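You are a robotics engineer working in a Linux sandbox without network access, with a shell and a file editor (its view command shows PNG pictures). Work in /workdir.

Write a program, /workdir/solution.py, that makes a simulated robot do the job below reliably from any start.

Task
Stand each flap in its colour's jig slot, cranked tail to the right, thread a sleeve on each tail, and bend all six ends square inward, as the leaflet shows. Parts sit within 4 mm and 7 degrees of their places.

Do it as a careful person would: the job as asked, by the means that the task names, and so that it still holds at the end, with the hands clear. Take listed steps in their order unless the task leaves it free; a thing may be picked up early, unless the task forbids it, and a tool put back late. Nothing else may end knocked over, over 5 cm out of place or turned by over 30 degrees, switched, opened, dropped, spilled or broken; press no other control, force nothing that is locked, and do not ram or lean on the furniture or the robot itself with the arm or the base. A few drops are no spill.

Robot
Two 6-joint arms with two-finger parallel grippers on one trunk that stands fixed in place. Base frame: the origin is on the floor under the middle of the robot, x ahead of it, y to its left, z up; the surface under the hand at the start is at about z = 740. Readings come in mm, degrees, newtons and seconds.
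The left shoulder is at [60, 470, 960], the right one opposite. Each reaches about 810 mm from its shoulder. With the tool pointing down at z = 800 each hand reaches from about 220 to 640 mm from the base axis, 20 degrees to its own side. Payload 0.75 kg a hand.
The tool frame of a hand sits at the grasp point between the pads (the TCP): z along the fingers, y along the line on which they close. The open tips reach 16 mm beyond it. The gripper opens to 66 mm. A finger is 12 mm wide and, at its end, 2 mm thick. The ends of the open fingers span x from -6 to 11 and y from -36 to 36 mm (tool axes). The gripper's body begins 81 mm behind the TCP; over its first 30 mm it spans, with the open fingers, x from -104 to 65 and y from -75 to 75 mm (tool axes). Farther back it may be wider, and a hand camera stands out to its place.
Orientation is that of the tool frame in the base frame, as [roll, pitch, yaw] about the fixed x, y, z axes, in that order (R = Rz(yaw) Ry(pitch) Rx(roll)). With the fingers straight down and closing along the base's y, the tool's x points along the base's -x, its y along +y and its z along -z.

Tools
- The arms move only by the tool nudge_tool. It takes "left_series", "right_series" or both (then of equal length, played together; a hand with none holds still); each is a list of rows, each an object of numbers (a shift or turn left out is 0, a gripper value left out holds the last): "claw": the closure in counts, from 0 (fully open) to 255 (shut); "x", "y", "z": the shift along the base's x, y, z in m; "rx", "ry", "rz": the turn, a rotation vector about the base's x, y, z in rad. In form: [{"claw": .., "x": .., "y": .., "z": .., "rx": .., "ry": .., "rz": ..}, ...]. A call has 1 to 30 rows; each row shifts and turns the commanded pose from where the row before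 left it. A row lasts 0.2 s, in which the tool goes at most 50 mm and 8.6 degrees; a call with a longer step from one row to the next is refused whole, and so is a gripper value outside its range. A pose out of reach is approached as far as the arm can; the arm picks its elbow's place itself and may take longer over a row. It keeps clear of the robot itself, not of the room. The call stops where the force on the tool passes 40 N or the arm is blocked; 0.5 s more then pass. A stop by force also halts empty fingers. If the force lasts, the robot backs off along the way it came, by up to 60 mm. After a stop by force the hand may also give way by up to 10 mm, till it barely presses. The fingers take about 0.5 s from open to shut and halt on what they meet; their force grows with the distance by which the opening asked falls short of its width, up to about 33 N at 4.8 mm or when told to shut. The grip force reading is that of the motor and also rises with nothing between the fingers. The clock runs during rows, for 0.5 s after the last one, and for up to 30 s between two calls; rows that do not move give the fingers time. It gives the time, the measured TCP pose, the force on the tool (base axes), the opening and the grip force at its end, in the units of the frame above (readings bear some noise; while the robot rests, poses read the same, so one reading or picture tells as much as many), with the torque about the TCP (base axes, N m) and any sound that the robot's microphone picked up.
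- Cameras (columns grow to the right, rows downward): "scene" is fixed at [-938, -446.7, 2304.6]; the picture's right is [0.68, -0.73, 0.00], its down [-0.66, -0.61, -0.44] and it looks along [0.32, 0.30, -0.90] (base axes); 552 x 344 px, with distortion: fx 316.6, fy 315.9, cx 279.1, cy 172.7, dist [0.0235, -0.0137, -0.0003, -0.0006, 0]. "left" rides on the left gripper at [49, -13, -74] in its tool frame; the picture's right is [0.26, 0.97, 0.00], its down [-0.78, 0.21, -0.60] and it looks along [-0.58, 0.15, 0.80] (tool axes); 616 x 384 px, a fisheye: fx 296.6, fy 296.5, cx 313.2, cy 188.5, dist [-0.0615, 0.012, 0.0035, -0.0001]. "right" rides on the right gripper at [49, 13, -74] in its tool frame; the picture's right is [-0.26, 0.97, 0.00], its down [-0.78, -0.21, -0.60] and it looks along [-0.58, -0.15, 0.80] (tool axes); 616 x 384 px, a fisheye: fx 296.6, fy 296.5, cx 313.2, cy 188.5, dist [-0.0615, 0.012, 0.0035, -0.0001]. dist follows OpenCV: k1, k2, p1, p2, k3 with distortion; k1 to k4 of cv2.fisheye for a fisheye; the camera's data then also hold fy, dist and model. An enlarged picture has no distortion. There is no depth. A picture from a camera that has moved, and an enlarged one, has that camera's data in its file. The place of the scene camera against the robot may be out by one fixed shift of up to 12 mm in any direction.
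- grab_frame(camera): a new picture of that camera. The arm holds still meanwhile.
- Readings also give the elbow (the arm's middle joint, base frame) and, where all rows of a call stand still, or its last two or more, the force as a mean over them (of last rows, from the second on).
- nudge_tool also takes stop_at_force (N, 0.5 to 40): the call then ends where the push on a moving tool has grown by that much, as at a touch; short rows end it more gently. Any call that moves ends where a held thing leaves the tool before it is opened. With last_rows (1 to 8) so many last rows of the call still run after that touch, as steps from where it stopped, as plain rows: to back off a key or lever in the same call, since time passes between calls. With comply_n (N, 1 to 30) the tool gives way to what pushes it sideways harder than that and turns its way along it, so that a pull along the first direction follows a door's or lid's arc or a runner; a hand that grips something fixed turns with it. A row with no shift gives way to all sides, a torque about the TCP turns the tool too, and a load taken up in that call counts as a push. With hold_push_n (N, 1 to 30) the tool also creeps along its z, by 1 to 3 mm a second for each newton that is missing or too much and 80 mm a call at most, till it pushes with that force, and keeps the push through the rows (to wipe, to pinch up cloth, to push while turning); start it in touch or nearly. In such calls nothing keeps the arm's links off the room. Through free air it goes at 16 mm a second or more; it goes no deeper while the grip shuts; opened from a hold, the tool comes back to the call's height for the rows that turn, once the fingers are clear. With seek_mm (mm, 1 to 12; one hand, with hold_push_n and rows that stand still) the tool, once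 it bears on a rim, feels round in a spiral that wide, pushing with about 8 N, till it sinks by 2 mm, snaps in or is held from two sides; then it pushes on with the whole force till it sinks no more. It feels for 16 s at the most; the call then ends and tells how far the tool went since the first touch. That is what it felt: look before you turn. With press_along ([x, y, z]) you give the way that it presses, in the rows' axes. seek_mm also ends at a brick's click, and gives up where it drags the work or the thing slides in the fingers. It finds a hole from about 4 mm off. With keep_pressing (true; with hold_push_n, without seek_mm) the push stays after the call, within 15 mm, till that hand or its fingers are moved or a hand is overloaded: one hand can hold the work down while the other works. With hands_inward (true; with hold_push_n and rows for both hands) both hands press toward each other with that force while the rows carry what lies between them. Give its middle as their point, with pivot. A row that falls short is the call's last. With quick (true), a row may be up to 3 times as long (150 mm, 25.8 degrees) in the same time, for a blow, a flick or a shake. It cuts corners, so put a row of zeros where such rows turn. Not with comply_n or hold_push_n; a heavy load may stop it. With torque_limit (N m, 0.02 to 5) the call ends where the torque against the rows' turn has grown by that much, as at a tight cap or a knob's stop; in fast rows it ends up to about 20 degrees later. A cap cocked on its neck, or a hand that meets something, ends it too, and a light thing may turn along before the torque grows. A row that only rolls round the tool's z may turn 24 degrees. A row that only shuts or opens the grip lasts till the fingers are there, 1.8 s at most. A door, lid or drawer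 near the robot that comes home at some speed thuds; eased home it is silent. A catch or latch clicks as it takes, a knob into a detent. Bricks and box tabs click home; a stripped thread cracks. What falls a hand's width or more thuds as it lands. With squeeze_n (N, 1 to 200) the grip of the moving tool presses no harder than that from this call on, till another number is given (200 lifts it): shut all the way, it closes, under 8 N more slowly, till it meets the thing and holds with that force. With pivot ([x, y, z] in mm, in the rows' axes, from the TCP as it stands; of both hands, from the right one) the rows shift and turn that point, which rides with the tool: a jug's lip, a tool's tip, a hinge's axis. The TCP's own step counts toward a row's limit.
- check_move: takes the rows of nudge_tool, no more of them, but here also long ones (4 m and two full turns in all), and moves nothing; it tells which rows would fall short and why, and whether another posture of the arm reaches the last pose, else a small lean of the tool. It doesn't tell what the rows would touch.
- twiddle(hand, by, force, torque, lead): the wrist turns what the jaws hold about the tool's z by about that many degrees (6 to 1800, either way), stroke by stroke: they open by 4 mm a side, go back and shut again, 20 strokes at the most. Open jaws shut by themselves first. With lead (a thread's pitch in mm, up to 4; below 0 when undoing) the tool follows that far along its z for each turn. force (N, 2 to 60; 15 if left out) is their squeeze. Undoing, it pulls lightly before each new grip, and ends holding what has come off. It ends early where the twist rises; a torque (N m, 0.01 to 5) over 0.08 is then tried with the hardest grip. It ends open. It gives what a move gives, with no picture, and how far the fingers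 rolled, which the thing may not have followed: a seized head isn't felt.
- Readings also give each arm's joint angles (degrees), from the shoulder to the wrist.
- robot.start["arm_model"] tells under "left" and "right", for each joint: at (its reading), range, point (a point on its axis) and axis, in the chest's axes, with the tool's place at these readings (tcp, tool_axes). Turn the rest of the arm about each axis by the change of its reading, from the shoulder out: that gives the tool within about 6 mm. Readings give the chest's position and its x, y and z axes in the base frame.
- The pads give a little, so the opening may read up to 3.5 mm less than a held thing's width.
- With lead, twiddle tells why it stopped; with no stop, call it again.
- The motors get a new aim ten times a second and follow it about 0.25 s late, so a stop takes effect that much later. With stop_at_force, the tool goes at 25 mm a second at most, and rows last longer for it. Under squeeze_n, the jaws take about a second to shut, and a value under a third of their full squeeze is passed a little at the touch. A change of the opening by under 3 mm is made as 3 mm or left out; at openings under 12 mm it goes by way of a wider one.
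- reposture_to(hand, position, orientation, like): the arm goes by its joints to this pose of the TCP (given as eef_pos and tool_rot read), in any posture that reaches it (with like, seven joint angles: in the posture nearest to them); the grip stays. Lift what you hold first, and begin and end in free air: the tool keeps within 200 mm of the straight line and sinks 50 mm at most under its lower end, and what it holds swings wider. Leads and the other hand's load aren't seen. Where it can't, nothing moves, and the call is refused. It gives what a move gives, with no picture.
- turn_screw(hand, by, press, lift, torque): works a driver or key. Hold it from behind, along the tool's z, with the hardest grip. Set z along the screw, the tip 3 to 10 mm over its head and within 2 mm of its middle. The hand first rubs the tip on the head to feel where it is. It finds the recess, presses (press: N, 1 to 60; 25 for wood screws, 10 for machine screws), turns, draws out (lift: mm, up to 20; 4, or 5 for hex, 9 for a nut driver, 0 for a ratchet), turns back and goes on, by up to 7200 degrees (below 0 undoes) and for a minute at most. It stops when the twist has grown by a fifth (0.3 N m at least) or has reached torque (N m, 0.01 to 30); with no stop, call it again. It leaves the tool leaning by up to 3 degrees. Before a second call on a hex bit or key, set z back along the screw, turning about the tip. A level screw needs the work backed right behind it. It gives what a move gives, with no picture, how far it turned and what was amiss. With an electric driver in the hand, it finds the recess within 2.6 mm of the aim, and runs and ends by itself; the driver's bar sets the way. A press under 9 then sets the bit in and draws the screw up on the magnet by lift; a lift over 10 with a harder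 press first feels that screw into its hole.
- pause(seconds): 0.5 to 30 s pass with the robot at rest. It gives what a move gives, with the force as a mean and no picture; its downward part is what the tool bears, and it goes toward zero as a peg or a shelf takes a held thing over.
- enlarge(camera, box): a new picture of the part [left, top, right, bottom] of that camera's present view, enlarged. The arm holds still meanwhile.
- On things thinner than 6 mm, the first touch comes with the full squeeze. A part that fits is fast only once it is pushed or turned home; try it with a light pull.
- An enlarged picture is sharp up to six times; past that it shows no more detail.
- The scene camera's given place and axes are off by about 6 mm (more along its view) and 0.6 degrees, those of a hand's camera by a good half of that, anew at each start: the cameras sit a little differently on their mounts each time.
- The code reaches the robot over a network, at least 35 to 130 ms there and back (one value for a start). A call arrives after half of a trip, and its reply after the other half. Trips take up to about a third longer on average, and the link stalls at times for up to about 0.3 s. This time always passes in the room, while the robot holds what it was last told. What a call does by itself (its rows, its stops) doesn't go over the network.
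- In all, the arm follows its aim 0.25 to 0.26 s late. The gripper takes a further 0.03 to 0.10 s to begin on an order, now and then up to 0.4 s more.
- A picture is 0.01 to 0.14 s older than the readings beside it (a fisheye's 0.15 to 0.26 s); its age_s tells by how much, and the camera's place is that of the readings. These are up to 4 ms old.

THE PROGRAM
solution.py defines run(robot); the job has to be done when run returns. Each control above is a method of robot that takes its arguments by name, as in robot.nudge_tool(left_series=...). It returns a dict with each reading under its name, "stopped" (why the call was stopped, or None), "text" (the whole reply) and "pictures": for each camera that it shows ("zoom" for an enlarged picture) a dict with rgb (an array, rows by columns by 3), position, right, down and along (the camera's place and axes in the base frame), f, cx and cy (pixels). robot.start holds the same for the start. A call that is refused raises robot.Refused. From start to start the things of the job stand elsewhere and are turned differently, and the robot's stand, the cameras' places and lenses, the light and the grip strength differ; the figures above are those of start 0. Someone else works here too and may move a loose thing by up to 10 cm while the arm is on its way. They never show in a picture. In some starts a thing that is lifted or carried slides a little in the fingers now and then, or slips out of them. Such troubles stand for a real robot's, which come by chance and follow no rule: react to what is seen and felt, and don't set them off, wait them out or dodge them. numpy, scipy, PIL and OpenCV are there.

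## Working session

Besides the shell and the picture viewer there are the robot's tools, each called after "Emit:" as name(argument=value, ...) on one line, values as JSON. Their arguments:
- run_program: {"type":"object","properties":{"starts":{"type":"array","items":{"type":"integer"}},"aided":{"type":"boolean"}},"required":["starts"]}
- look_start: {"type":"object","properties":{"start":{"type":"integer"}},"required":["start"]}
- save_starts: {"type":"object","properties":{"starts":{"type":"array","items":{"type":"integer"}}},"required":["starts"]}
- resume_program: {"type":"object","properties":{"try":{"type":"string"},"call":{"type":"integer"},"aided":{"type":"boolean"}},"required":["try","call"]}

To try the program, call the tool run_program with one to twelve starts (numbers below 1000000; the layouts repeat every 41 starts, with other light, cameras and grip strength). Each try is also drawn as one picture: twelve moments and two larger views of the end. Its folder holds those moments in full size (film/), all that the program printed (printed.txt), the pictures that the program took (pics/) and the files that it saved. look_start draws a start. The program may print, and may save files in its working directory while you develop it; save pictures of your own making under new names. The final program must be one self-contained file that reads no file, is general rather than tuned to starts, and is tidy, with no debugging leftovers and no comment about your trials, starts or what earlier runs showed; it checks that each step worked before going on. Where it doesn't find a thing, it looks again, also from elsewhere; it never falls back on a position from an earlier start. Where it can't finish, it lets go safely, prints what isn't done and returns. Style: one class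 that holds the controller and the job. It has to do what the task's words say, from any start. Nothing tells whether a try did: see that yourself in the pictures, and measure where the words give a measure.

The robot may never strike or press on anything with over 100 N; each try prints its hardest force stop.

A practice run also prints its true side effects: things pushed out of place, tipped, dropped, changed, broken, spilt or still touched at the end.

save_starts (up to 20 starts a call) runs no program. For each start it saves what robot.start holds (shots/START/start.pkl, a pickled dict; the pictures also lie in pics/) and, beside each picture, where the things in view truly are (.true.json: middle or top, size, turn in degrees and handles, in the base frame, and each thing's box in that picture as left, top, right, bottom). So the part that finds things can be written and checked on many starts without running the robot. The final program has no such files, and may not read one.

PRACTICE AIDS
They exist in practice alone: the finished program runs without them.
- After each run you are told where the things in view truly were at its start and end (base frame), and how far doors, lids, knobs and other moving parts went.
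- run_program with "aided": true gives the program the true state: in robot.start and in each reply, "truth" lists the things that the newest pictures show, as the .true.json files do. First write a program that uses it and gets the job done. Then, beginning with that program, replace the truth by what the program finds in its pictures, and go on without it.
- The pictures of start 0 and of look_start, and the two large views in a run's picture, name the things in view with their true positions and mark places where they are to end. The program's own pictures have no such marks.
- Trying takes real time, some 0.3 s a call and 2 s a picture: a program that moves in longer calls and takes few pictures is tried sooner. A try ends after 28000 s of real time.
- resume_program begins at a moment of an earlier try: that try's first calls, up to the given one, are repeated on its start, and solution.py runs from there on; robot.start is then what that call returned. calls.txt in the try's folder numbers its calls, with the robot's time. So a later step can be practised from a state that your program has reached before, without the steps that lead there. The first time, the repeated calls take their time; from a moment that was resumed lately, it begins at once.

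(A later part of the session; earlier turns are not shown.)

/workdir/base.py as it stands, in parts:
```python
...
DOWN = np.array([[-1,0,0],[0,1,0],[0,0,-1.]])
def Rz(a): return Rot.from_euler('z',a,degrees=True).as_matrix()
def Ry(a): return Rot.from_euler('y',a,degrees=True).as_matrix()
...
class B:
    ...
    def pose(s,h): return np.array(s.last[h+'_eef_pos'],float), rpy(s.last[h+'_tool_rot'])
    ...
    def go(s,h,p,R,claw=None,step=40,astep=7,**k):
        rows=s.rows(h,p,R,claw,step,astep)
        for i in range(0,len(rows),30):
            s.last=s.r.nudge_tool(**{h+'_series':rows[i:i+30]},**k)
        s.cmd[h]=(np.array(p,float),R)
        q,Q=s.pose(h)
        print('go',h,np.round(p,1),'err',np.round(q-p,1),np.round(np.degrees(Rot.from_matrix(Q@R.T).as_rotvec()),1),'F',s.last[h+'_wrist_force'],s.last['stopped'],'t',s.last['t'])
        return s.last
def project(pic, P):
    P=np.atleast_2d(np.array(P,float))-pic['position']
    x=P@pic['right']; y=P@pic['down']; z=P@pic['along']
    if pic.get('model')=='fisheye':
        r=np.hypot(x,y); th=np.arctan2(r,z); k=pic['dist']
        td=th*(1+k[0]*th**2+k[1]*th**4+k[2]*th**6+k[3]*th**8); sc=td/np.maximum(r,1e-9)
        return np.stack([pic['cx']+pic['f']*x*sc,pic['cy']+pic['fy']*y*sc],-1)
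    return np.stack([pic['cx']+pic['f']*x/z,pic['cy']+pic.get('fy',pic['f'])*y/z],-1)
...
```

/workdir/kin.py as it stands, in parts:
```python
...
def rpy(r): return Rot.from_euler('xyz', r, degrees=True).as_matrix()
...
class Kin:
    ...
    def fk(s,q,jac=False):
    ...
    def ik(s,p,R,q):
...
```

```bash
cd /workdir; python3 - <<'E'
import pickle,numpy as np
from kin import *
np.set_printoptions(precision=2,suppress=True,linewidth=200)
st=pickle.load(open(f'shots/0/start.pkl','rb')); k=Kin(st,'right')
L=pickle.load(open('runs/007_start0/log.pkl','rb'))
for j in range(6):
    l=L[j*34:(j+1)*34]
    c=np.degrees([x[0] for x in l]); m=np.degrees([ (k.ik(np.array(x[1]),rpy(x[2]),x[0])) for x in l]); ja=np.array([np.array(x[3])[J] for x in l])
    P=np.array([x[1] for x in l])
    Jm=k.fk(l[0][0],True)[2]
    print('joint',j,'lever',np.linalg.norm(Jm[:3,j])*np.pi/180)
    print(' cmd',c[:,j]-c[0,j]); print(' q  ',(m[:,j]+ja[:,j])/2-c[0,j])
    if j<5: print(' pos',np.degrees((P-P[0])@Jm[:3,j]/(Jm[:3,j]@Jm[:3,j])))
    print(' others',((m+ja)/2-c)[[0,12,18,32]].ravel())
E
```

```text
joint 0 lever 7.728872881615634
 cmd [ 0.    0.05  0.1   0.15  0.2   0.25  0.3   0.35  0.4   0.45  0.5   0.55  0.6   0.4   0.2   0.   -0.2  -0.4  -0.6  -0.65 -0.7  -0.75 -0.8  -0.85 -0.9  -0.95 -1.   -1.05 -1.1  -1.15 -1.2  -1.25 -1.3
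 -1.5 ]
 q   [-0.29 -0.29 -0.29 -0.24 -0.21 -0.1  -0.09 -0.09  0.09  0.08  0.08  0.08  0.11  0.13  0.12  0.12  0.12  0.12 -0.42 -0.42 -0.42 -0.6  -0.62 -0.62 -0.62 -0.6  -0.61 -0.61 -0.73 -0.78 -0.79 -0.79 -0.92
 -1.02]
 pos [ 0.    0.01  0.03  0.04  0.08  0.23  0.25  0.27  0.43  0.49  0.5   0.5   0.52  0.55  0.56  0.56  0.49  0.48 -0.03 -0.02 -0.03 -0.15 -0.18 -0.18 -0.19 -0.24 -0.24 -0.25 -0.38 -0.39 -0.4  -0.42 -0.57
 -0.7 ]
 others [-0.29  0.4   0.17 -0.25 -0.    0.28 -0.49  0.61  0.5   0.04 -0.19  0.29  0.18  0.6   0.54  0.05 -0.17 -0.15  0.38  0.71  0.42 -0.05  0.08 -0.08]
joint 1 lever 7.7367513820869815
 cmd [ 0.    0.05  0.1   0.15  0.2   0.25  0.3   0.35  0.4   0.45  0.5   0.55  0.6   0.4   0.2   0.   -0.2  -0.4  -0.6  -0.65 -0.7  -0.75 -0.8  -0.85 -0.9  -0.95 -1.   -1.05 -1.1  -1.15 -1.2  -1.25 -1.3
 -1.5 ]
 q   [0.32 0.36 0.69 0.68 0.68 0.71 0.71 0.71 0.92 0.99 1.   1.24 1.33 1.32 1.32 1.33 1.31 1.3  1.32 1.29 1.1  1.07 1.02 1.03 1.   0.99 0.93 0.82 0.62 0.61 0.55 0.5  0.5  0.12]
 pos [ 0.    0.04  0.32  0.32  0.32  0.32  0.33  0.35  0.54  0.59  0.6   0.85  0.91  0.88  0.92  0.91  0.9   0.84  0.84  0.81  0.62  0.61  0.58  0.57  0.51  0.48  0.39  0.3   0.07  0.06  0.06  0.08  0.05
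 -0.36]
 others [ 0.31  0.32  0.44 -0.13  0.   -0.05  0.22  0.73  0.32 -0.12  0.32 -0.05  0.21  1.92  0.22  0.07  0.55 -0.05  0.12  1.8   0.27  0.08  0.22 -0.18]
joint 2 lever 7.054662198973953
 cmd [ 0.    0.05  0.1   0.15  0.2   0.25  0.3   0.35  0.4   0.45  0.5   0.55  0.6   0.4   0.2  -0.   -0.2  -0.4  -0.6  -0.65 -0.7  -0.75 -0.8  -0.85 -0.9  -0.95 -1.   -1.05 -1.1  -1.15 -1.2  -1.25 -1.3
 -1.5 ]
 q   [ 0.13  0.37  0.44  0.46  0.55  0.63  0.65  0.75  0.73  0.8   0.8   0.84  0.84  0.76  0.62  0.61  0.39  0.25  0.26  0.04 -0.1  -0.27 -0.26 -0.3  -0.33 -0.36 -0.37 -0.37 -0.39 -0.4  -0.4  -0.44 -0.62
 -0.81]
 pos [ 0.    0.18  0.24  0.25  0.35  0.39  0.38  0.44  0.46  0.47  0.47  0.52  0.7   0.7   0.6   0.49  0.3   0.16  0.07 -0.09 -0.22 -0.33 -0.33 -0.37 -0.56 -0.68 -0.69 -0.7  -0.67 -0.69 -0.71 -0.74 -0.88
 -1.04]
 others [ 0.12  1.59  0.13 -0.04 -0.28 -0.05  0.08  1.3   0.24 -0.13  0.3  -0.09  0.08  1.31  0.86  0.08  0.1  -0.12 -0.01  1.2   0.68  0.01  0.1  -0.29]
joint 3 lever 3.347442547138362
 cmd [ 0.    0.05  0.1   0.15  0.2   0.25  0.3   0.35  0.4   0.45  0.5   0.55  0.6   0.4   0.2   0.   -0.2  -0.4  -0.6  -0.65 -0.7  -0.75 -0.8  -0.85 -0.9  -0.95 -1.   -1.05 -1.1  -1.15 -1.2  -1.25 -1.3
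 -1.5 ]
 q   [-0.15 -0.   -0.   -0.   -0.   -0.   -0.   -0.   -0.   -0.01  0.41  0.51  0.48  0.51  0.5   0.07  0.07 -0.32 -0.37 -0.39 -0.39 -0.39 -0.39 -0.82 -0.82 -0.8  -0.8  -0.82 -0.82 -0.82 -0.82 -0.82 -0.82
 -1.43]
 pos [ 0.    0.16  0.15  0.15  0.15  0.15  0.15  0.14  0.14  0.15  0.5   0.59  0.6   0.58  0.58  0.21  0.2  -0.18 -0.2  -0.19 -0.22 -0.21 -0.21 -0.64 -0.64 -0.65 -0.65 -0.68 -0.68 -0.68 -0.7  -0.7  -0.73
 -1.31]
 others [ 0.02  1.21  0.63 -0.15 -0.15 -0.15  0.    1.16  0.56 -0.12 -0.02 -0.1   0.    1.12  0.51  0.23  0.04 -0.14 -0.    1.02  0.55  0.48 -0.22 -0.12]
joint 4 lever 3.486209202867065
 cmd [ 0.    0.05  0.1   0.15  0.2   0.25  0.3   0.35  0.4   0.45  0.5   0.55  0.6   0.4   0.2  -0.   -0.2  -0.4  -0.6  -0.65 -0.7  -0.75 -0.8  -0.85 -0.9  -0.95 -1.   -1.05 -1.1  -1.15 -1.2  -1.25 -1.3
 -1.5 ]
 q   [-0.32 -0.33  0.02  0.05  0.05  0.05  0.04  0.03  0.03  0.64  0.64  0.64  0.64  0.64  0.22  0.23 -0.3  -0.2  -0.41 -0.49 -0.48 -0.48 -0.54 -0.53 -0.59 -0.57 -1.05 -1.11 -1.11 -1.11 -1.11 -1.11 -1.11
 -1.1 ]
 pos [ 0.    0.04  0.36  0.4   0.4   0.4   0.42  0.44  0.46  1.06  1.07  1.07  1.07  1.11  0.64  0.65  0.13  0.17  0.04 -0.11 -0.11 -0.14 -0.17 -0.2  -0.2  -0.22 -0.75 -0.78 -0.78 -0.75 -0.75 -0.75 -0.78
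 -0.78]
 others [-0.01  1.03  0.54  0.08 -0.32 -0.16 -0.01  0.99  0.56  0.09  0.04 -0.12 -0.03  0.9   0.59  0.1   0.19 -0.18 -0.09  0.91  0.54  0.14  0.19 -0.18]
joint 5 lever 0.0018830950314754663
 cmd [ 0.    0.05  0.1   0.15  0.2   0.25  0.3   0.35  0.4   0.45  0.5   0.55  0.6   0.4   0.2   0.   -0.2  -0.4  -0.6  -0.65 -0.7  -0.75 -0.8  -0.85 -0.9  -0.95 -1.   -1.05 -1.1  -1.15 -1.2  -1.25 -1.3
 -1.5 ]
 q   [-0.68 -0.61 -0.61 -0.63 -0.63 -0.39 -0.07 -0.08 -0.09 -0.09 -0.09  0.08  0.08  0.18  0.14  0.17  0.12  0.12 -0.64 -0.73 -0.73 -0.73 -0.73 -0.73 -0.73 -0.81 -0.83 -0.83 -0.88 -0.86 -1.07 -1.08 -1.08
 -1.07]
 others [-0.08  0.93  0.48  0.16 -0.04 -0.68 -0.1   0.93  0.43  0.05 -0.06 -0.52 -0.09  0.89  0.45  0.18  0.13 -0.04 -0.09  0.92  0.42  0.08 -0.07  0.22]
```

```bash
cd /workdir; cat >> base.py <<'E'
def shot(b,h,P,half,tag):
    """zoom on point P (read frame); saves a pickle with readings"""
    r=b.last; p,R=b.pose(h)
    if not hasattr(b,'mount'): b.mount={}
    if h not in b.mount:
        s=b.r.start; pic=s['pictures'][h]; R0=rpy(s[h+'_tool_rot']); p0=np.array(s[h+'_eef_pos'])
        b.mount[h]={k:(R0.T@(pic[k]-p0) if k=='position' else R0.T@pic[k]) for k in ('position','right','down','along')}
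    pic=dict(b.r.start['pictures'][h]); 
    for k,v in b.mount[h].items(): pic[k]=R@v+(p if k=='position' else 0)
    u,v=project(pic,P)[0]
    u=np.clip(u,half,616-half); v=np.clip(v,half,384-half)
    z=b.r.enlarge(camera=h,box=[int(u-half),int(v-half),int(u+half),int(v+half)])
    d=dict(z['pictures']['zoom']); d['read']={k:v for k,v in r.items() if k not in('pictures','text')}; d['keys']=list(z.keys()); d['hand']=h
    pickle.dump(d,open(f'{b.n:03d}_{tag}.pkl','wb')); b.n+=1
    return d
def things(robot):
    return {t['name']:t for t in robot.start['truth']}
E
cat > solution.py <<'E'
import sys; sys.path.insert(0,'/workdir')
from base import *
from kin import *
def run(robot):
    b=B(robot); h='right'
    T=things(robot); J0=np.array(T['flap jig']['centre']); J0[2]=0
    b.go('left',[250,450,1100],DOWN)
    def view(P,dist,yaw,tilt,half,tag):
        # put P on the line that runs between the open fingers
        R=Rz(yaw)@Ry(tilt)@DOWN
        d=np.array([-0.40,-0.13,0.907]); c=np.array([49,13,-74.])
        p=np.array(P)-R@(c+d*dist)
        b.go(h,p,R); b.go(h,p,R); shot(b,h,P,half,tag)
    for y,yaw,tilt in [(0,0,20),(0,0,0),(0,0,-20),(130,0,10),(130,45,0),(130,-60,0),(-130,0,10),(-130,-60,0),(-130,60,0)]:
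        view(J0+[-5,y,790],220,yaw,tilt,100,'jig')
    view(J0+[-5,0,790],380,0,0,150,'jig')
    view(J0+[-5,0,790],380,90,0,150,'jig')
    view(J0+[-5,0,790],380,-90,0,150,'jig')
    view(J0+[-30,-330,770],220,0,0,100,'strip')
    view(J0+[-30,-330,770],220,-60,0,100,'strip')
    view(J0+[-30,-330,770],220,60,0,100,'strip')
    b.go(h,J0+[-60,0,1000],DOWN)
    for yaw,tilt in [(90,-30),(60,-30),(30,-10),(0,0),(90,0),(115,-25)]:
        view(J0+[-25,263,835],250,yaw,tilt,100,'rack')
    view(J0+[-25,328,800],330,0,0,100,'rack')
    view(J0+[-25,328,800],330,0,20,100,'rack')
E
```

```text
(no output)
```

Emit:
run_program(starts=[0,4], aided=true)

```text
start 0: the program ran to its end; ended at 82 s after 71 calls; force stops 0; side effects: none; picture: runs/008_start0/film.png
truly, at the start (base frame, mm): green leaf flap middle [435.0, 88.0, 820.0], turned 0.0 degrees; barrel sleeve middle [430.0, -510.0, 775.0], turned -90.0 degrees; white leaf flap middle [435.0, 23.0, 820.0], turned 0.0 degrees; barrel sleeve middle [430.0, -570.0, 775.0], turned -90.0 degrees; black leaf flap middle [435.0, 153.0, 820.0], turned 0.0 degrees; barrel sleeve middle [430.0, -630.0, 775.0], turned -90.0 degrees; black flap leg end middle [390.0, 155.0, 880.0], turned to -0.0 degrees (shut -110.0, open 110.0); green flap leg end middle [390.0, 90.0, 880.0], turned to -0.0 degrees (shut -110.0, open 110.0); white flap leg end middle [390.0, 25.0, 880.0], turned to 0.0 degrees (shut -110.0, open 110.0); flap jig middle [460.0, -240.0, 781.0], turned -90.0 degrees; flap work board middle [430.0, -240.0, 760.0], turned -90.0 degrees
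truly, at the end (base frame, mm): green leaf flap middle [435.0, 88.0, 820.0], turned 0.0 degrees; white leaf flap middle [435.0, 23.0, 820.0], turned 0.0 degrees; black leaf flap middle [435.0, 153.0, 820.0], turned 0.0 degrees; white flap leg end middle [390.0, 25.0, 880.0], turned to 0.0 degrees (shut -110.0, open 110.0); green flap leg end middle [390.0, 90.0, 880.0], turned to -0.0 degrees (shut -110.0, open 110.0); white flap tail end middle [480.0, 26.0, 898.0], turned to -0.0 degrees (shut -110.0, open 110.0); green flap tail end middle [480.0, 91.0, 898.0], turned to 0.0 degrees (shut -110.0, open 110.0); black flap leg end middle [390.0, 155.0, 880.0], turned to -0.0 degrees (shut -110.0, open 110.0); black flap tail end middle [480.0, 156.0, 898.0], turned to 0.0 degrees (shut -110.0, open 110.0); flap jig middle [460.0, -240.0, 781.0], turned -90.0 degrees; flap work board middle [430.0, -240.0, 760.0], turned -90.0 degrees
truly, parts that move: black flap leg end turns from -110 (shut) to 110 (open) degrees: -0 at the start, -0 to -0 on the way, -0 at the end; green flap leg end turns from -110 (shut) to 110 (open) degrees: -0 at the start, -0 to -0 on the way, -0 at the end; white flap leg end turns from -110 (shut) to 110 (open) degrees: 0 at the start, 0 to 0 on the way, 0 at the end; white flap tail end turns from -110 (shut) to 110 (open) degrees: -0 at the start, -0 to -0 on the way, -0 at the end; green flap tail end turns from -110 (shut) to 110 (open) degrees: 0 at the start, 0 to 0 on the way, 0 at the end; black flap tail end turns from -110 (shut) to 110 (open) degrees: 0 at the start, 0 to 0 on the way, 0 at the end
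1] F [3.6, 1.9, -1.0] None t 42.7
go right [ 491.4 -137.  1060.7] err [ -6.3 -21.3  -5.1] [-1.2  0.  17. ] F [0.9, 0.8, -0.1] None t 43.5
go right [ 391.  -554.4  895.5] err [ -9.8 -16.6   5. ] [ 1.2 -0.3 16.5] F [0.7, 1.0, 1.7] None t 46.9
go right [ 391.  -554.4  895.5] err [ -9.8 -16.7   4.7] [ 1.2 -0.4 16.6] F [0.9, 0.4, 2.5] None t 47.7
go right [ 424.  -528.4  895.5] err [-13.9 -20.8   0.1] [ 0.6 -0.1 17. ] F [-4.5, 1.7, 0.2] None t 50.1
go right [ 424.  -528.4  895.5] err [-13.6 -20.5  -0. ] [ 0.5  0.  16.8] F [-3.9, 0.8, 0.0] None t 50.9
go right [ 397.  -596.   895.5] err [-11.8 -16.1   2.4] [ 1.9  2.  16.8] F [-4.2, 2.7, -0.5] None t 55.1
go right [ 397.  -596.   895.5] err [-11.9 -16.4   2.5] [ 1.9  2.  16.9] F [-3.4, 2.4, -0.5] None t 55.8
go right [ 400. -240. 1000.] err [-10.  -23.9  -2.3] [ 0.9  0.5 17.2] F [-3.1, -3.3, -2.4] None t 58.5
go right [415.5 -97.5 941.8] err [ -8.9 -26.4  -3.4] [-0.3 -6.3 14.8] F [-4.3, -3.6, -0.2] None t 61.8
go right [415.5 -97.5 941.8] err [ -8.9 -25.8  -3.4] [-0.1 -6.3 14.9] F [-4.3, -3.6, -1.0] None t 62.6
go right [357.8 -71.6 941.8] err [ -6.5 -22.7  -6. ] [-4.1 -5.6 15.7] F [3.2, 3.3, -0.6] None t 64.2
go right [357.8 -71.6 941.8] err [ -5.9 -23.1  -5.8] [-4.2 -5.8 15.7] F [4.0, 3.2, 0.6] None t 64.9
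go right [358.8   1.5 976.6] err [ -8.7 -26.1  -4.1] [-2.2 -0.6 16.9] F [-3.7, -5.7, -0.6] None t 66.8
go right [358.8   1.5 976.6] err [ -8.6 -26.   -3.7] [-2.4 -0.5 16.9] F [-3.7, -6.1, -1.9] None t 67.5
go right [384.   42.5 987.8] err [-17.9 -30.2 -16.2] [-0.3 -1.8 25.8] F [0.2, 2.7, 0.4] None t 69.0
go right [384.   42.5 987.8] err [-16.9 -28.3 -16.5] [ 0.1 -2.2 25.8] F [2.1, 4.5, -0.6] None t 69.8
go right [415.5 -28.  987.8] err [-17.2 -30.9 -15.8] [ 2.2  3.3 24.8] F [7.2, 8.8, 2.6] None t 73.0
go right [415.5 -28.  987.8] err [-17.3 -31.1 -15.8] [ 2.2  3.2 24.9] F [5.9, 7.4, 1.8] None t 73.8
go right [464.1 -85.6 951.9] err [-15.6 -34.7  -5.8] [ 6.2 -6.2 23. ] F [2.7, 3.1, 1.7] None t 75.6
go right [464.1 -85.6 951.9] err [-16.1 -34.5  -5.8] [ 6.4 -6.1 23.1] F [2.5, 2.0, 0.6] None t 76.3
go right [ 352.   117.9 1025.3] err [ 12.  -83.8 -32. ] [ 6.1 -6.2 51.8] F [0.0, 0.4, -0.1] None t 79.8
go right [ 352.   117.9 1025.3] err [ 12.5 -82.6 -30.5] [ 6.4 -6.7 51.8] F [1.0, 1.9, -0.6] None t 80.5
go right [ 434.1  117.9 1040.1] err [-69.7 -82.7 -45.7] [ 15.4 -25.1  50.3] F [1.5, 3.2, -0.2] None t 81.3
go right [ 434.1  117.9 1040.1] err [-69.7 -82.7 -45.7] [ 15.4 -25.1  50.3] F [2.0, 1.9, 0.6] None t 82.1

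start 4: the program ran to its end; ended at 87 s after 71 calls; force stops 0; side effects: none; picture: runs/008_start4/film.png
truly, at the start (base frame, mm): green leaf flap middle [435.0, 38.0, 820.0], turned 0.0 degrees; barrel sleeve middle [430.0, -560.0, 775.0], turned -90.0 degrees; white leaf flap middle [435.0, -27.0, 820.0], turned 0.0 degrees; barrel sleeve middle [430.0, -620.0, 775.0], turned -90.0 degrees; black leaf flap middle [435.0, 103.0, 820.0], turned 0.0 degrees; barrel sleeve middle [430.0, -680.0, 775.0], turned -90.0 degrees; black flap leg end middle [390.0, 105.0, 880.0], turned to -0.0 degrees (shut -110.0, open 110.0); black flap tail end middle [480.0, 106.0, 898.0], turned to 0.0 degrees (shut -110.0, open 110.0); green flap leg end middle [390.0, 40.0, 880.0], turned to -0.0 degrees (shut -110.0, open 110.0); white flap leg end middle [390.0, -25.0, 880.0], turned to 0.0 degrees (shut -110.0, open 110.0); flap jig middle [460.0, -290.0, 781.0], turned -90.0 degrees; flap work board middle [430.0, -290.0, 760.0], turned -90.0 degrees
truly, at the end (base frame, mm): green leaf flap middle [435.0, 38.0, 820.0], turned 0.0 degrees; white leaf flap middle [435.0, -27.0, 820.0], turned 0.0 degrees; black leaf flap middle [435.0, 103.0, 820.0], turned 0.0 degrees; green flap leg end middle [390.0, 40.0, 880.0], turned to -0.0 degrees (shut -110.0, open 110.0); white flap leg end middle [390.0, -25.0, 880.0], turned to 0.0 degrees (shut -110.0, open 110.0); green flap tail end middle [480.0, 41.0, 898.0], turned to 0.0 degrees (shut -110.0, open 110.0); white flap tail end middle [480.0, -24.0, 898.0], turned to -0.0 degrees (shut -110.0, open 110.0); black flap leg end middle [390.0, 105.0, 880.0], turned to -0.0 degrees (shut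 -110.0, open 110.0); black flap tail end middle [480.0, 106.0, 898.0], turned to 0.0 degrees (shut -110.0, open 110.0); flap jig middle [460.0, -290.0, 781.0], turned -90.0 degrees; flap work board middle [430.0, -290.0, 760.0], turned -90.0 degrees
truly, parts that move: black flap leg end turns from -110 (shut) to 110 (open) degrees: -0 at the start, -0 to -0 on the way, -0 at the end; black flap tail end turns from -110 (shut) to 110 (open) degrees: 0 at the start, 0 to 0 on the way, 0 at the end; green flap leg end turns from -110 (shut) to 110 (open) degrees: -0 at the start, -0 to -0 on the way, -0 at the end; white flap leg end turns from -110 (shut) to 110 (open) degrees: 0 at the start, 0 to 0 on the way, 0 at the end; white flap tail end turns from -110 (shut) to 110 (open) degrees: -0 at the start, -0 to -0 on the way, -0 at the end; green flap tail end turns from -110 (shut) to 110 (open) degrees: 0 at the start, 0 to 0 on the way, 0 at the end
err [ 0.5 -3.4 -1. ] [-1.4  0.3  0.4] F [-6.7, -4.9, -3.4] None t 45.1
go right [ 491.4 -187.  1060.7] err [ 1.2 -3.8 -0.4] [-1.6 -0.   0.1] F [-7.3, -5.1, -3.8] None t 46.0
go right [ 391.  -604.4  895.5] err [-1.7  0.   6.7] [ 1.2 -0.3 -0.3] F [0.1, -0.5, 2.3] None t 49.3
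go right [ 391.  -604.4  895.5] err [-1.6  0.1  6.2] [ 1.2 -0.3 -0.2] F [0.6, 0.6, 2.2] None t 50.1
go right [ 424.  -578.4  895.5] err [-5.8 -0.7  2.1] [ 0.1 -0.1  0.2] F [-3.5, 0.9, 0.5] None t 52.6
go right [ 424.  -578.4  895.5] err [-5.4 -0.8  1.9] [ 0.1 -0.1  0.1] F [-3.6, 0.6, -0.5] None t 53.5
go right [ 397.  -646.   895.5] err [-3.   2.7  1.8] [1.6 1.5 0. ] F [-3.3, 2.7, 0.2] None t 57.8
go right [ 397.  -646.   895.5] err [-2.8  2.6  1.9] [1.6 1.5 0.2] F [-3.3, 2.3, -0.5] None t 58.6
go right [ 400. -290. 1000.] err [-4.3 -4.5  1.2] [0.5 0.1 0.3] F [-4.3, -2.6, -0.9] None t 61.4
go right [ 415.5 -147.5  941.8] err [-2.1 -7.4 -1.2] [ 0.   1.9 -0.3] F [-3.3, -2.0, 0.5] None t 64.9
go right [ 415.5 -147.5  941.8] err [-2.4 -6.1 -0.7] [-0.2  1.7  0.1] F [-4.3, -2.0, -0.3] None t 65.7
go right [ 357.8 -121.6  941.8] err [-0.8 -2.9 -5.6] [-0.3  1.7  0.8] F [3.1, 3.1, -0.5] None t 67.5
go right [ 357.8 -121.6  941.8] err [-0.6 -3.6 -5.7] [-0.4  1.5  0.8] F [2.9, 2.7, 0.1] None t 68.5
go right [358.8 -48.5 976.6] err [-0.4 -5.3 -2.4] [0.3 0.7 0.4] F [-2.4, -4.8, -1.7] None t 70.4
go right [358.8 -48.5 976.6] err [-0.4 -5.5 -2.2] [-0.   0.8  0.1] F [-2.7, -6.0, -1.9] None t 71.2
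go right [384.   -7.5 987.8] err [-3.1 -1.6 -5. ] [-0.5 -0.   0.7] F [-3.0, -3.3, 0.8] None t 73.1
go right [384.   -7.5 987.8] err [-2.6 -1.  -3.4] [-0.1 -0.2  0.6] F [-2.3, -3.3, 0.6] None t 73.9
go right [415.5 -78.  987.8] err [ -2.2   0.5 -13.1] [-1.   2.5 -0.1] F [3.7, 3.6, 0.6] None t 77.2
go right [415.5 -78.  987.8] err [ -2.5   0.1 -13. ] [-1.   2.6  0.1] F [2.7, 3.4, 0.0] None t 78.0
go right [ 464.1 -135.6  951.9] err [-0.3 -1.6  1.2] [-0.4  1.6  0.1] F [-0.3, 0.4, 1.5] None t 80.1
go right [ 464.1 -135.6  951.9] err [-1.  -0.9  0.9] [-0.1  1.6  0.5] F [-1.4, 0.5, 1.6] None t 81.0
go right [ 352.    67.9 1025.3] err [ 28.  -55.3 -25. ] [ 6.5 -3.3 28.9] F [-3.5, -3.7, -0.9] None t 84.3
go right [ 352.    67.9 1025.3] err [ 29.2 -54.  -24.1] [ 6.8 -3.7 28.7] F [0.5, 1.6, 1.0] None t 85.1
go right [ 434.1   67.9 1040.1] err [-54.6 -54.3 -37.9] [ 11.8 -22.8  27.5] F [-2.6, -3.2, 0.3] None t 86.0
go right [ 434.1   67.9 1040.1] err [-54.6 -54.3 -37.9] [ 11.8 -22.8  27.5] F [-2.6, -3.3, 0.3] None t 86.8
```

```bash
cd /workdir; cat > sheet.py <<'E'
import sys,pickle,cv2,numpy as np
out=sys.argv[1]; cols=int(sys.argv[2]); sc=float(sys.argv[3]); ims=[]
for f in sys.argv[4:]:
    d=pickle.load(open(f,'rb')); im=d['rgb'][::-1,::-1,::-1].copy()
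    im=cv2.resize(im,None,fx=sc,fy=sc,interpolation=cv2.INTER_CUBIC if sc>=1 else cv2.INTER_AREA)
    cv2.putText(im,f.split('/')[-1][:-4],(3,12),0,0.45,(0,255,255),1); ims.append(im)
H=max(i.shape[0] for i in ims); W=max(i.shape[1] for i in ims)
M=np.zeros((H*((len(ims)+cols-1)//cols),W*cols,3),np.uint8)
for k,i in enumerate(ims): M[k//cols*H:k//cols*H+i.shape[0],k%cols*W:k%cols*W+i.shape[1]]=i
cv2.imwrite(out,M)
E
python3 sheet.py v.png 6 0.5 runs/008_start4/*.pkl
```

```text
(no output)
```

View /workdir/v.png

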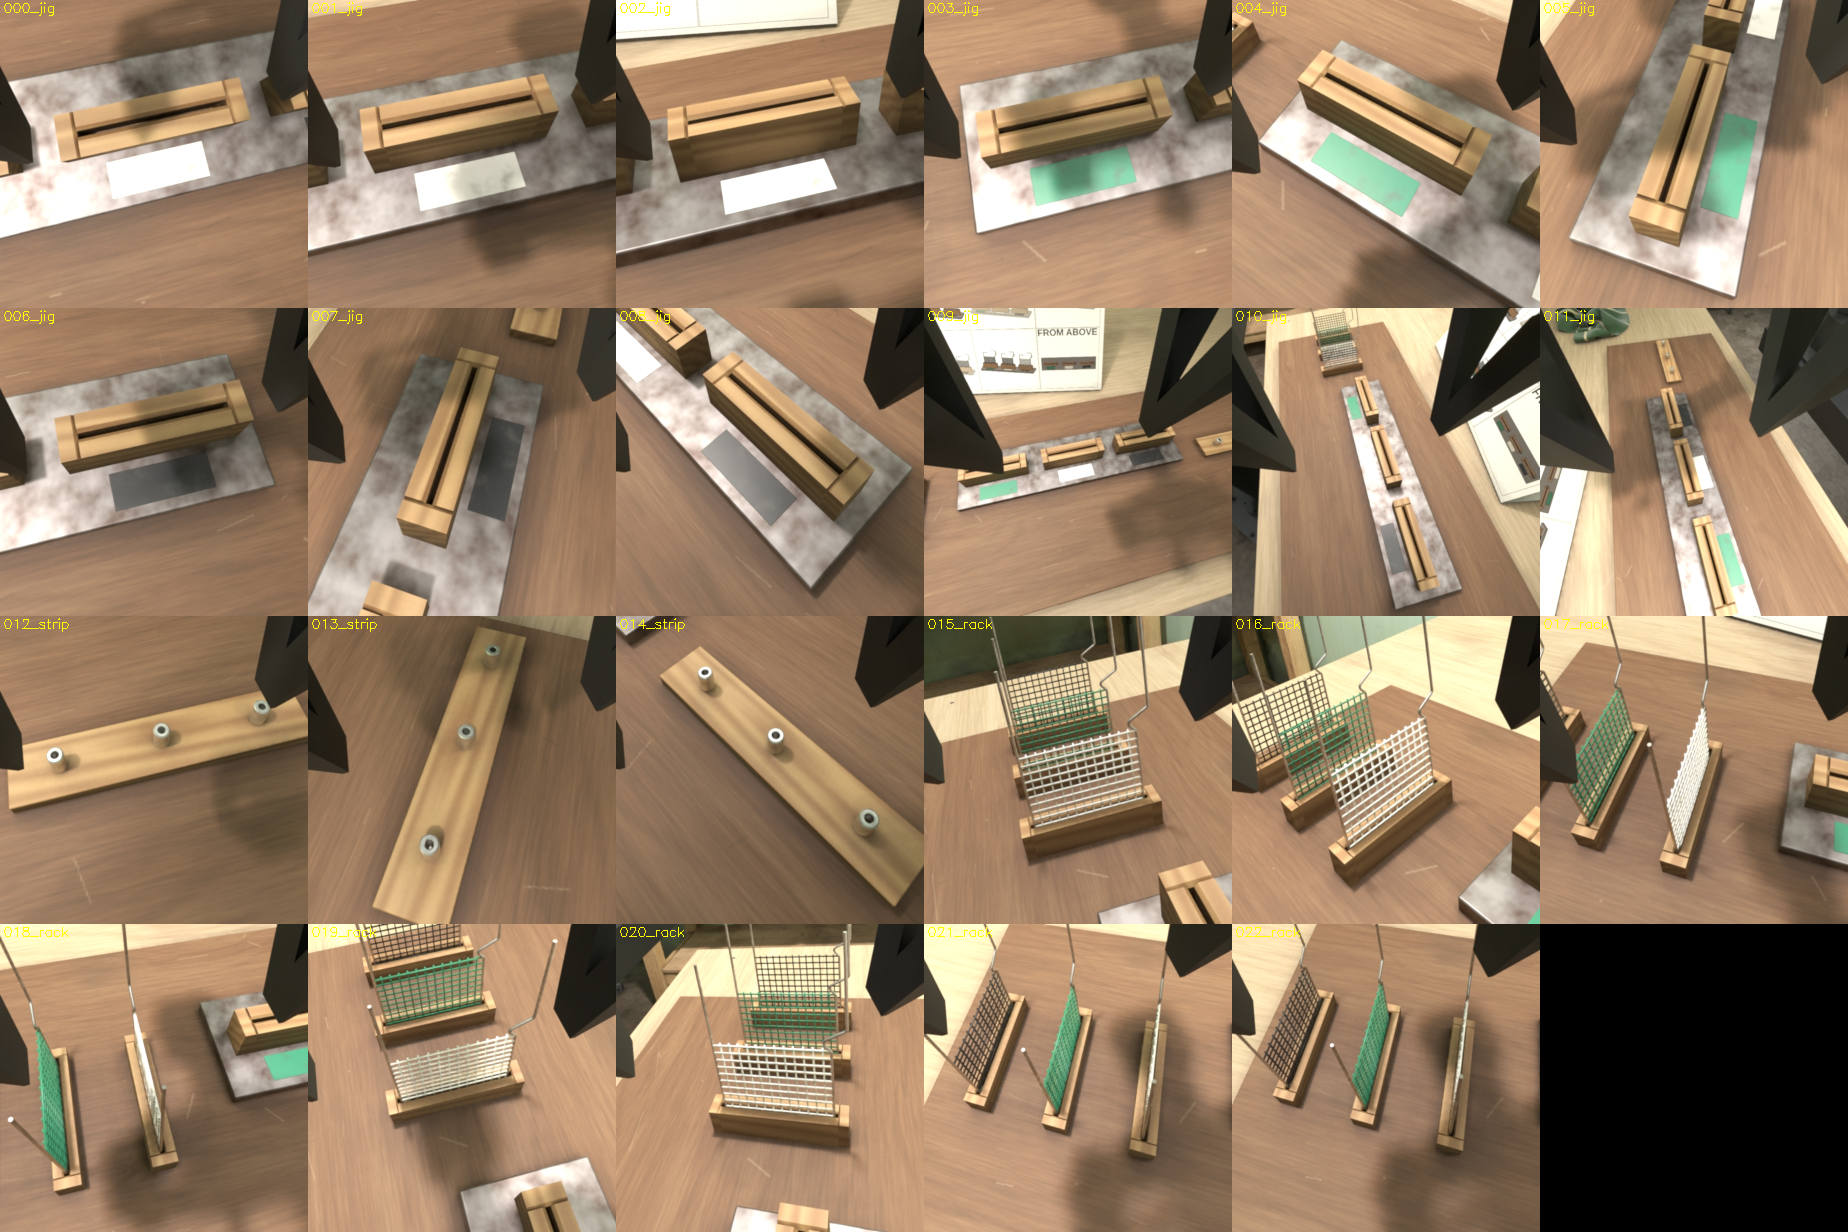

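```bash
cd /workdir; R=runs/008_start4; python3 sheet.py v.png 2 1.5 $R/003_jig.pkl $R/005_jig.pkl $R/007_jig.pkl $R/002_jig.pkl
```

```text
(no output)
```

View /workdir/v.png

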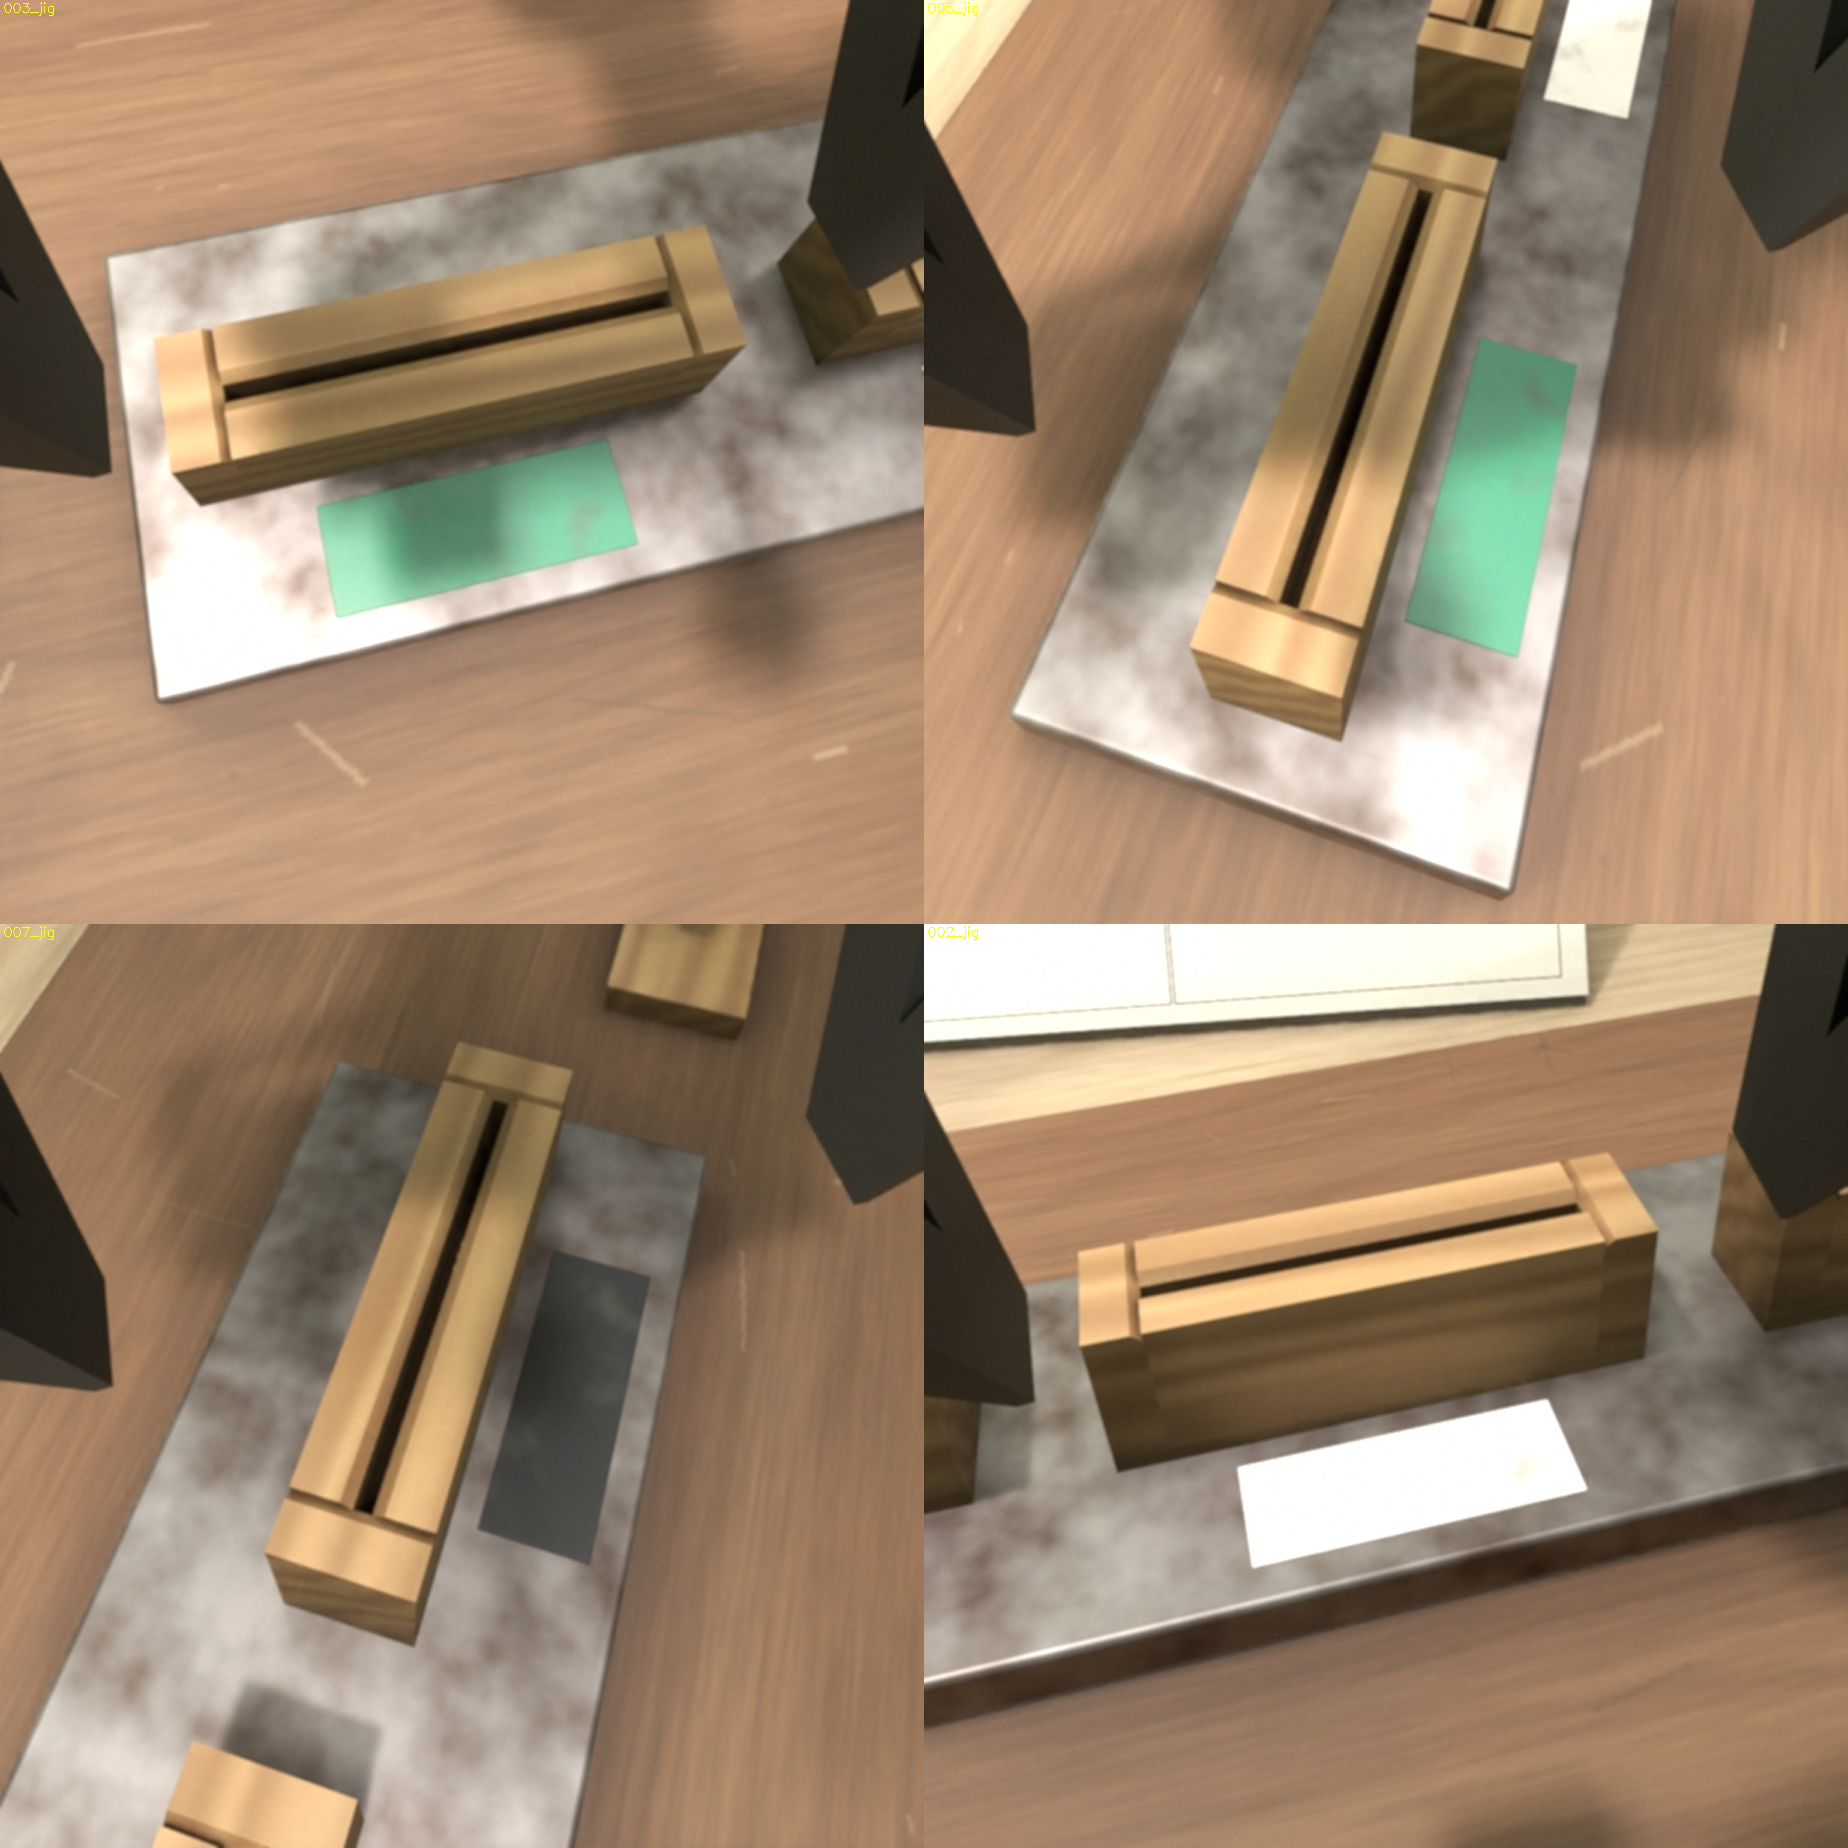

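```bash
cd /workdir; cat > fit0.py <<'E'
import pickle,numpy as np
from scipy.optimize import least_squares
from base import *
np.set_printoptions(precision=2,suppress=True,linewidth=200)
R='runs/008_start4/'
def obs(m):
    P,L,W,bx,zp,lx,lw,ll=m
    T=lambda s,i,j:[bx+i*W,s*P+j*L,804]; Bo=lambda s,i,j:[bx+i*W,s*P+j*L,zp]; La=lambda s,i,j:[lx+i*lw,s*P+j*ll,zp]; Pl=lambda i,j:[45*i,195*j,zp]
    return {'003':((0,0),[(Pl(1,1),108,260),(Pl(-1,1),159,697),(T(1,1,1),155,338),(T(1,-1,1),173,471),(T(1,1,-1),706,226),(T(1,-1,-1),745,345),(Bo(1,-1,1),201,505),(Bo(1,-1,-1),699,391),(La(1,1,1),318,508),(La(1,-1,1),338,616),(La(1,1,-1),607,439),(La(1,-1,-1),638,543),(Bo(0,1,1),779,265),(Bo(0,-1,1),819,364)]),
    '005':((924,0),[(Pl(1,1),1013,713),(Pl(-1,1),1510,888),(T(1,1,1),1191,649),(T(1,-1,1),1343,697),(T(1,1,-1),1384,131),(T(1,-1,-1),1497,158),(Bo(1,1,1),1211,696),(Bo(1,-1,1),1341,741),(La(1,1,1),1406,621),(La(1,-1,1),1518,656),(La(1,1,-1),1481,339),(La(1,-1,-1),1577,365),(T(0,1,1),1417,42),(T(0,-1,1),1524,68),(La(0,1,1),1545,99),(La(0,-1,1),1627,117)]),
    '007':((0,924),[(Pl(1,-1),338,1061),(Pl(-1,-1),705,1156),(T(-1,1,1),266,1552),(T(-1,-1,1),417,1602),(T(-1,1,-1),458,1042),(T(-1,-1,-1),572,1070),(Bo(-1,1,1),285,1602),(Bo(-1,-1,1),414,1646),(La(-1,1,1),479,1529),(La(-1,-1,1),589,1564),(La(-1,1,-1),554,1251),(La(-1,-1,-1),649,1277),(T(0,1,-1),195,1743),(T(0,-1,-1),357,1799)]),
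    '002':((924,924),[(T(0,1,1),1078,1252),(T(0,-1,1),1081,1346),(T(0,1,-1),1609,1153),(T(0,-1,-1),1657,1231),(Bo(0,-1,1),1118,1471),(Bo(0,-1,-1),1644,1357),(La(0,1,1),1238,1467),(La(0,-1,1),1253,1567),(La(0,1,-1),1548,1399),(La(0,-1,-1),1586,1489),(Bo(-1,1,1),1713,1254),(Bo(-1,-1,1),1767,1331)])}
m0=[130,50,12,0,770,-30,10,30]; K=list(obs(m0)); pics={k:pickle.load(open(R+k+'_jig.pkl','rb')) for k in K}
J0=np.array([460,-290,0])
def cam(k,x,fs):
    p=dict(pics[k]); Q=Rot.from_rotvec(x[3:]).as_matrix(); p['position']=p['position']+x[:3]; p['f']=p['f']*fs
    for a in('right','down','along'): p[a]=Q@p[a]
    return p
def pix(u,v,o): return np.array([615-((u-o[0]+.5)/1.5-.5),615-((v-o[1]+.5)/1.5-.5)])
def res(x):
    O=obs(x[:8]); r=[]
    for i,k in enumerate(K):
        c=cam(k,x[9+6*i:15+6*i],x[8]); o,l=O[k]
        r+= [project(c,np.array(P)+J0)[0]-pix(u,v,o) for P,u,v in l]
    return np.ravel(r)
s=least_squares(res,np.r_[m0,1,np.zeros(24)],x_scale='jac')
print(s.x[:9],s.x[8]*100,np.std(s.fun))
for i,k in enumerate(K): x=s.x[9+6*i:15+6*i]; print(k,x[:3],np.degrees(x[3:]),pics[k]['f'],pics[k]['cx'],pics[k]['cy'])
def hit(k,u,v,z):
    i=K.index(k); c=cam(k,s.x[9+6*i:15+6*i],s.x[8]); a,b=pix(u,v,obs(m0)[k][0]); d=c['along']+c['right']*(a-c['cx'])/c['f']+c['down']*(b-c['cy'])/c['f']
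    return c['position']+d*(z-c['position'][2])/d[2]-J0
for uv,z in [((1281,602),801),((1298,607),801),((1267,597),804),((1313,612),804),((1420,191),801),((1432,193),801)]: print(hit('005',*uv,z))
for uv,z in [((226,393),801),((670,299),801),((216,462),804),((233,458),804),((690,356),804),((706,352),804)]: print(hit('003',*uv,z))
for uv,z in [((605,987),768),((746,1020),768),((738,1039),758)]: print(hit('007',*uv,z))
E
python3 fit0.py;  R=runs/008_start4; python3 sheet.py v.png 2 1.5 $R/016_rack.pkl $R/020_rack.pkl $R/021_rack.pkl $R/014_strip.pkl
```

```text
[130.55  52.16  11.97  -0.07 769.81 -27.67  10.42  30.08   1.01] 100.51291748165012 0.8455223372824391
003 [-2.05 -1.99  2.18] [0.29 0.61 1.88] 759.4 315.4 505.1
005 [ 1.2  -0.62  0.93] [-0.19  0.57  1.63] 748.0 318.9 529.4
007 [1.   0.92 0.8 ] [0.1  0.93 1.57] 756.9 315.3 511.2
002 [-0.   -2.94  0.51] [-0.9   1.13  1.7 ] 761.2 315.4 502.2
[  1.55 171.67 801.  ]
[ -1.28 171.6  801.  ]
[  3.5  172.33 804.  ]
[ -4.11 172.34 804.  ]
[  1.24  88.4  801.  ]
[ -1.21  88.15 801.  ]
[  0.21 172.09 801.  ]
[ -0.01  88.32 801.  ]
[-12.21 175.21 804.  ]
[-12.17 172.28 804.  ]
[-12.1  89.1 804. ]
[-12.02  85.98 804.  ]
[ -12.04 -239.51  768.  ]
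[ -48.3  -239.75  768.  ]
[ -48.33 -241.71  758.  ]
```

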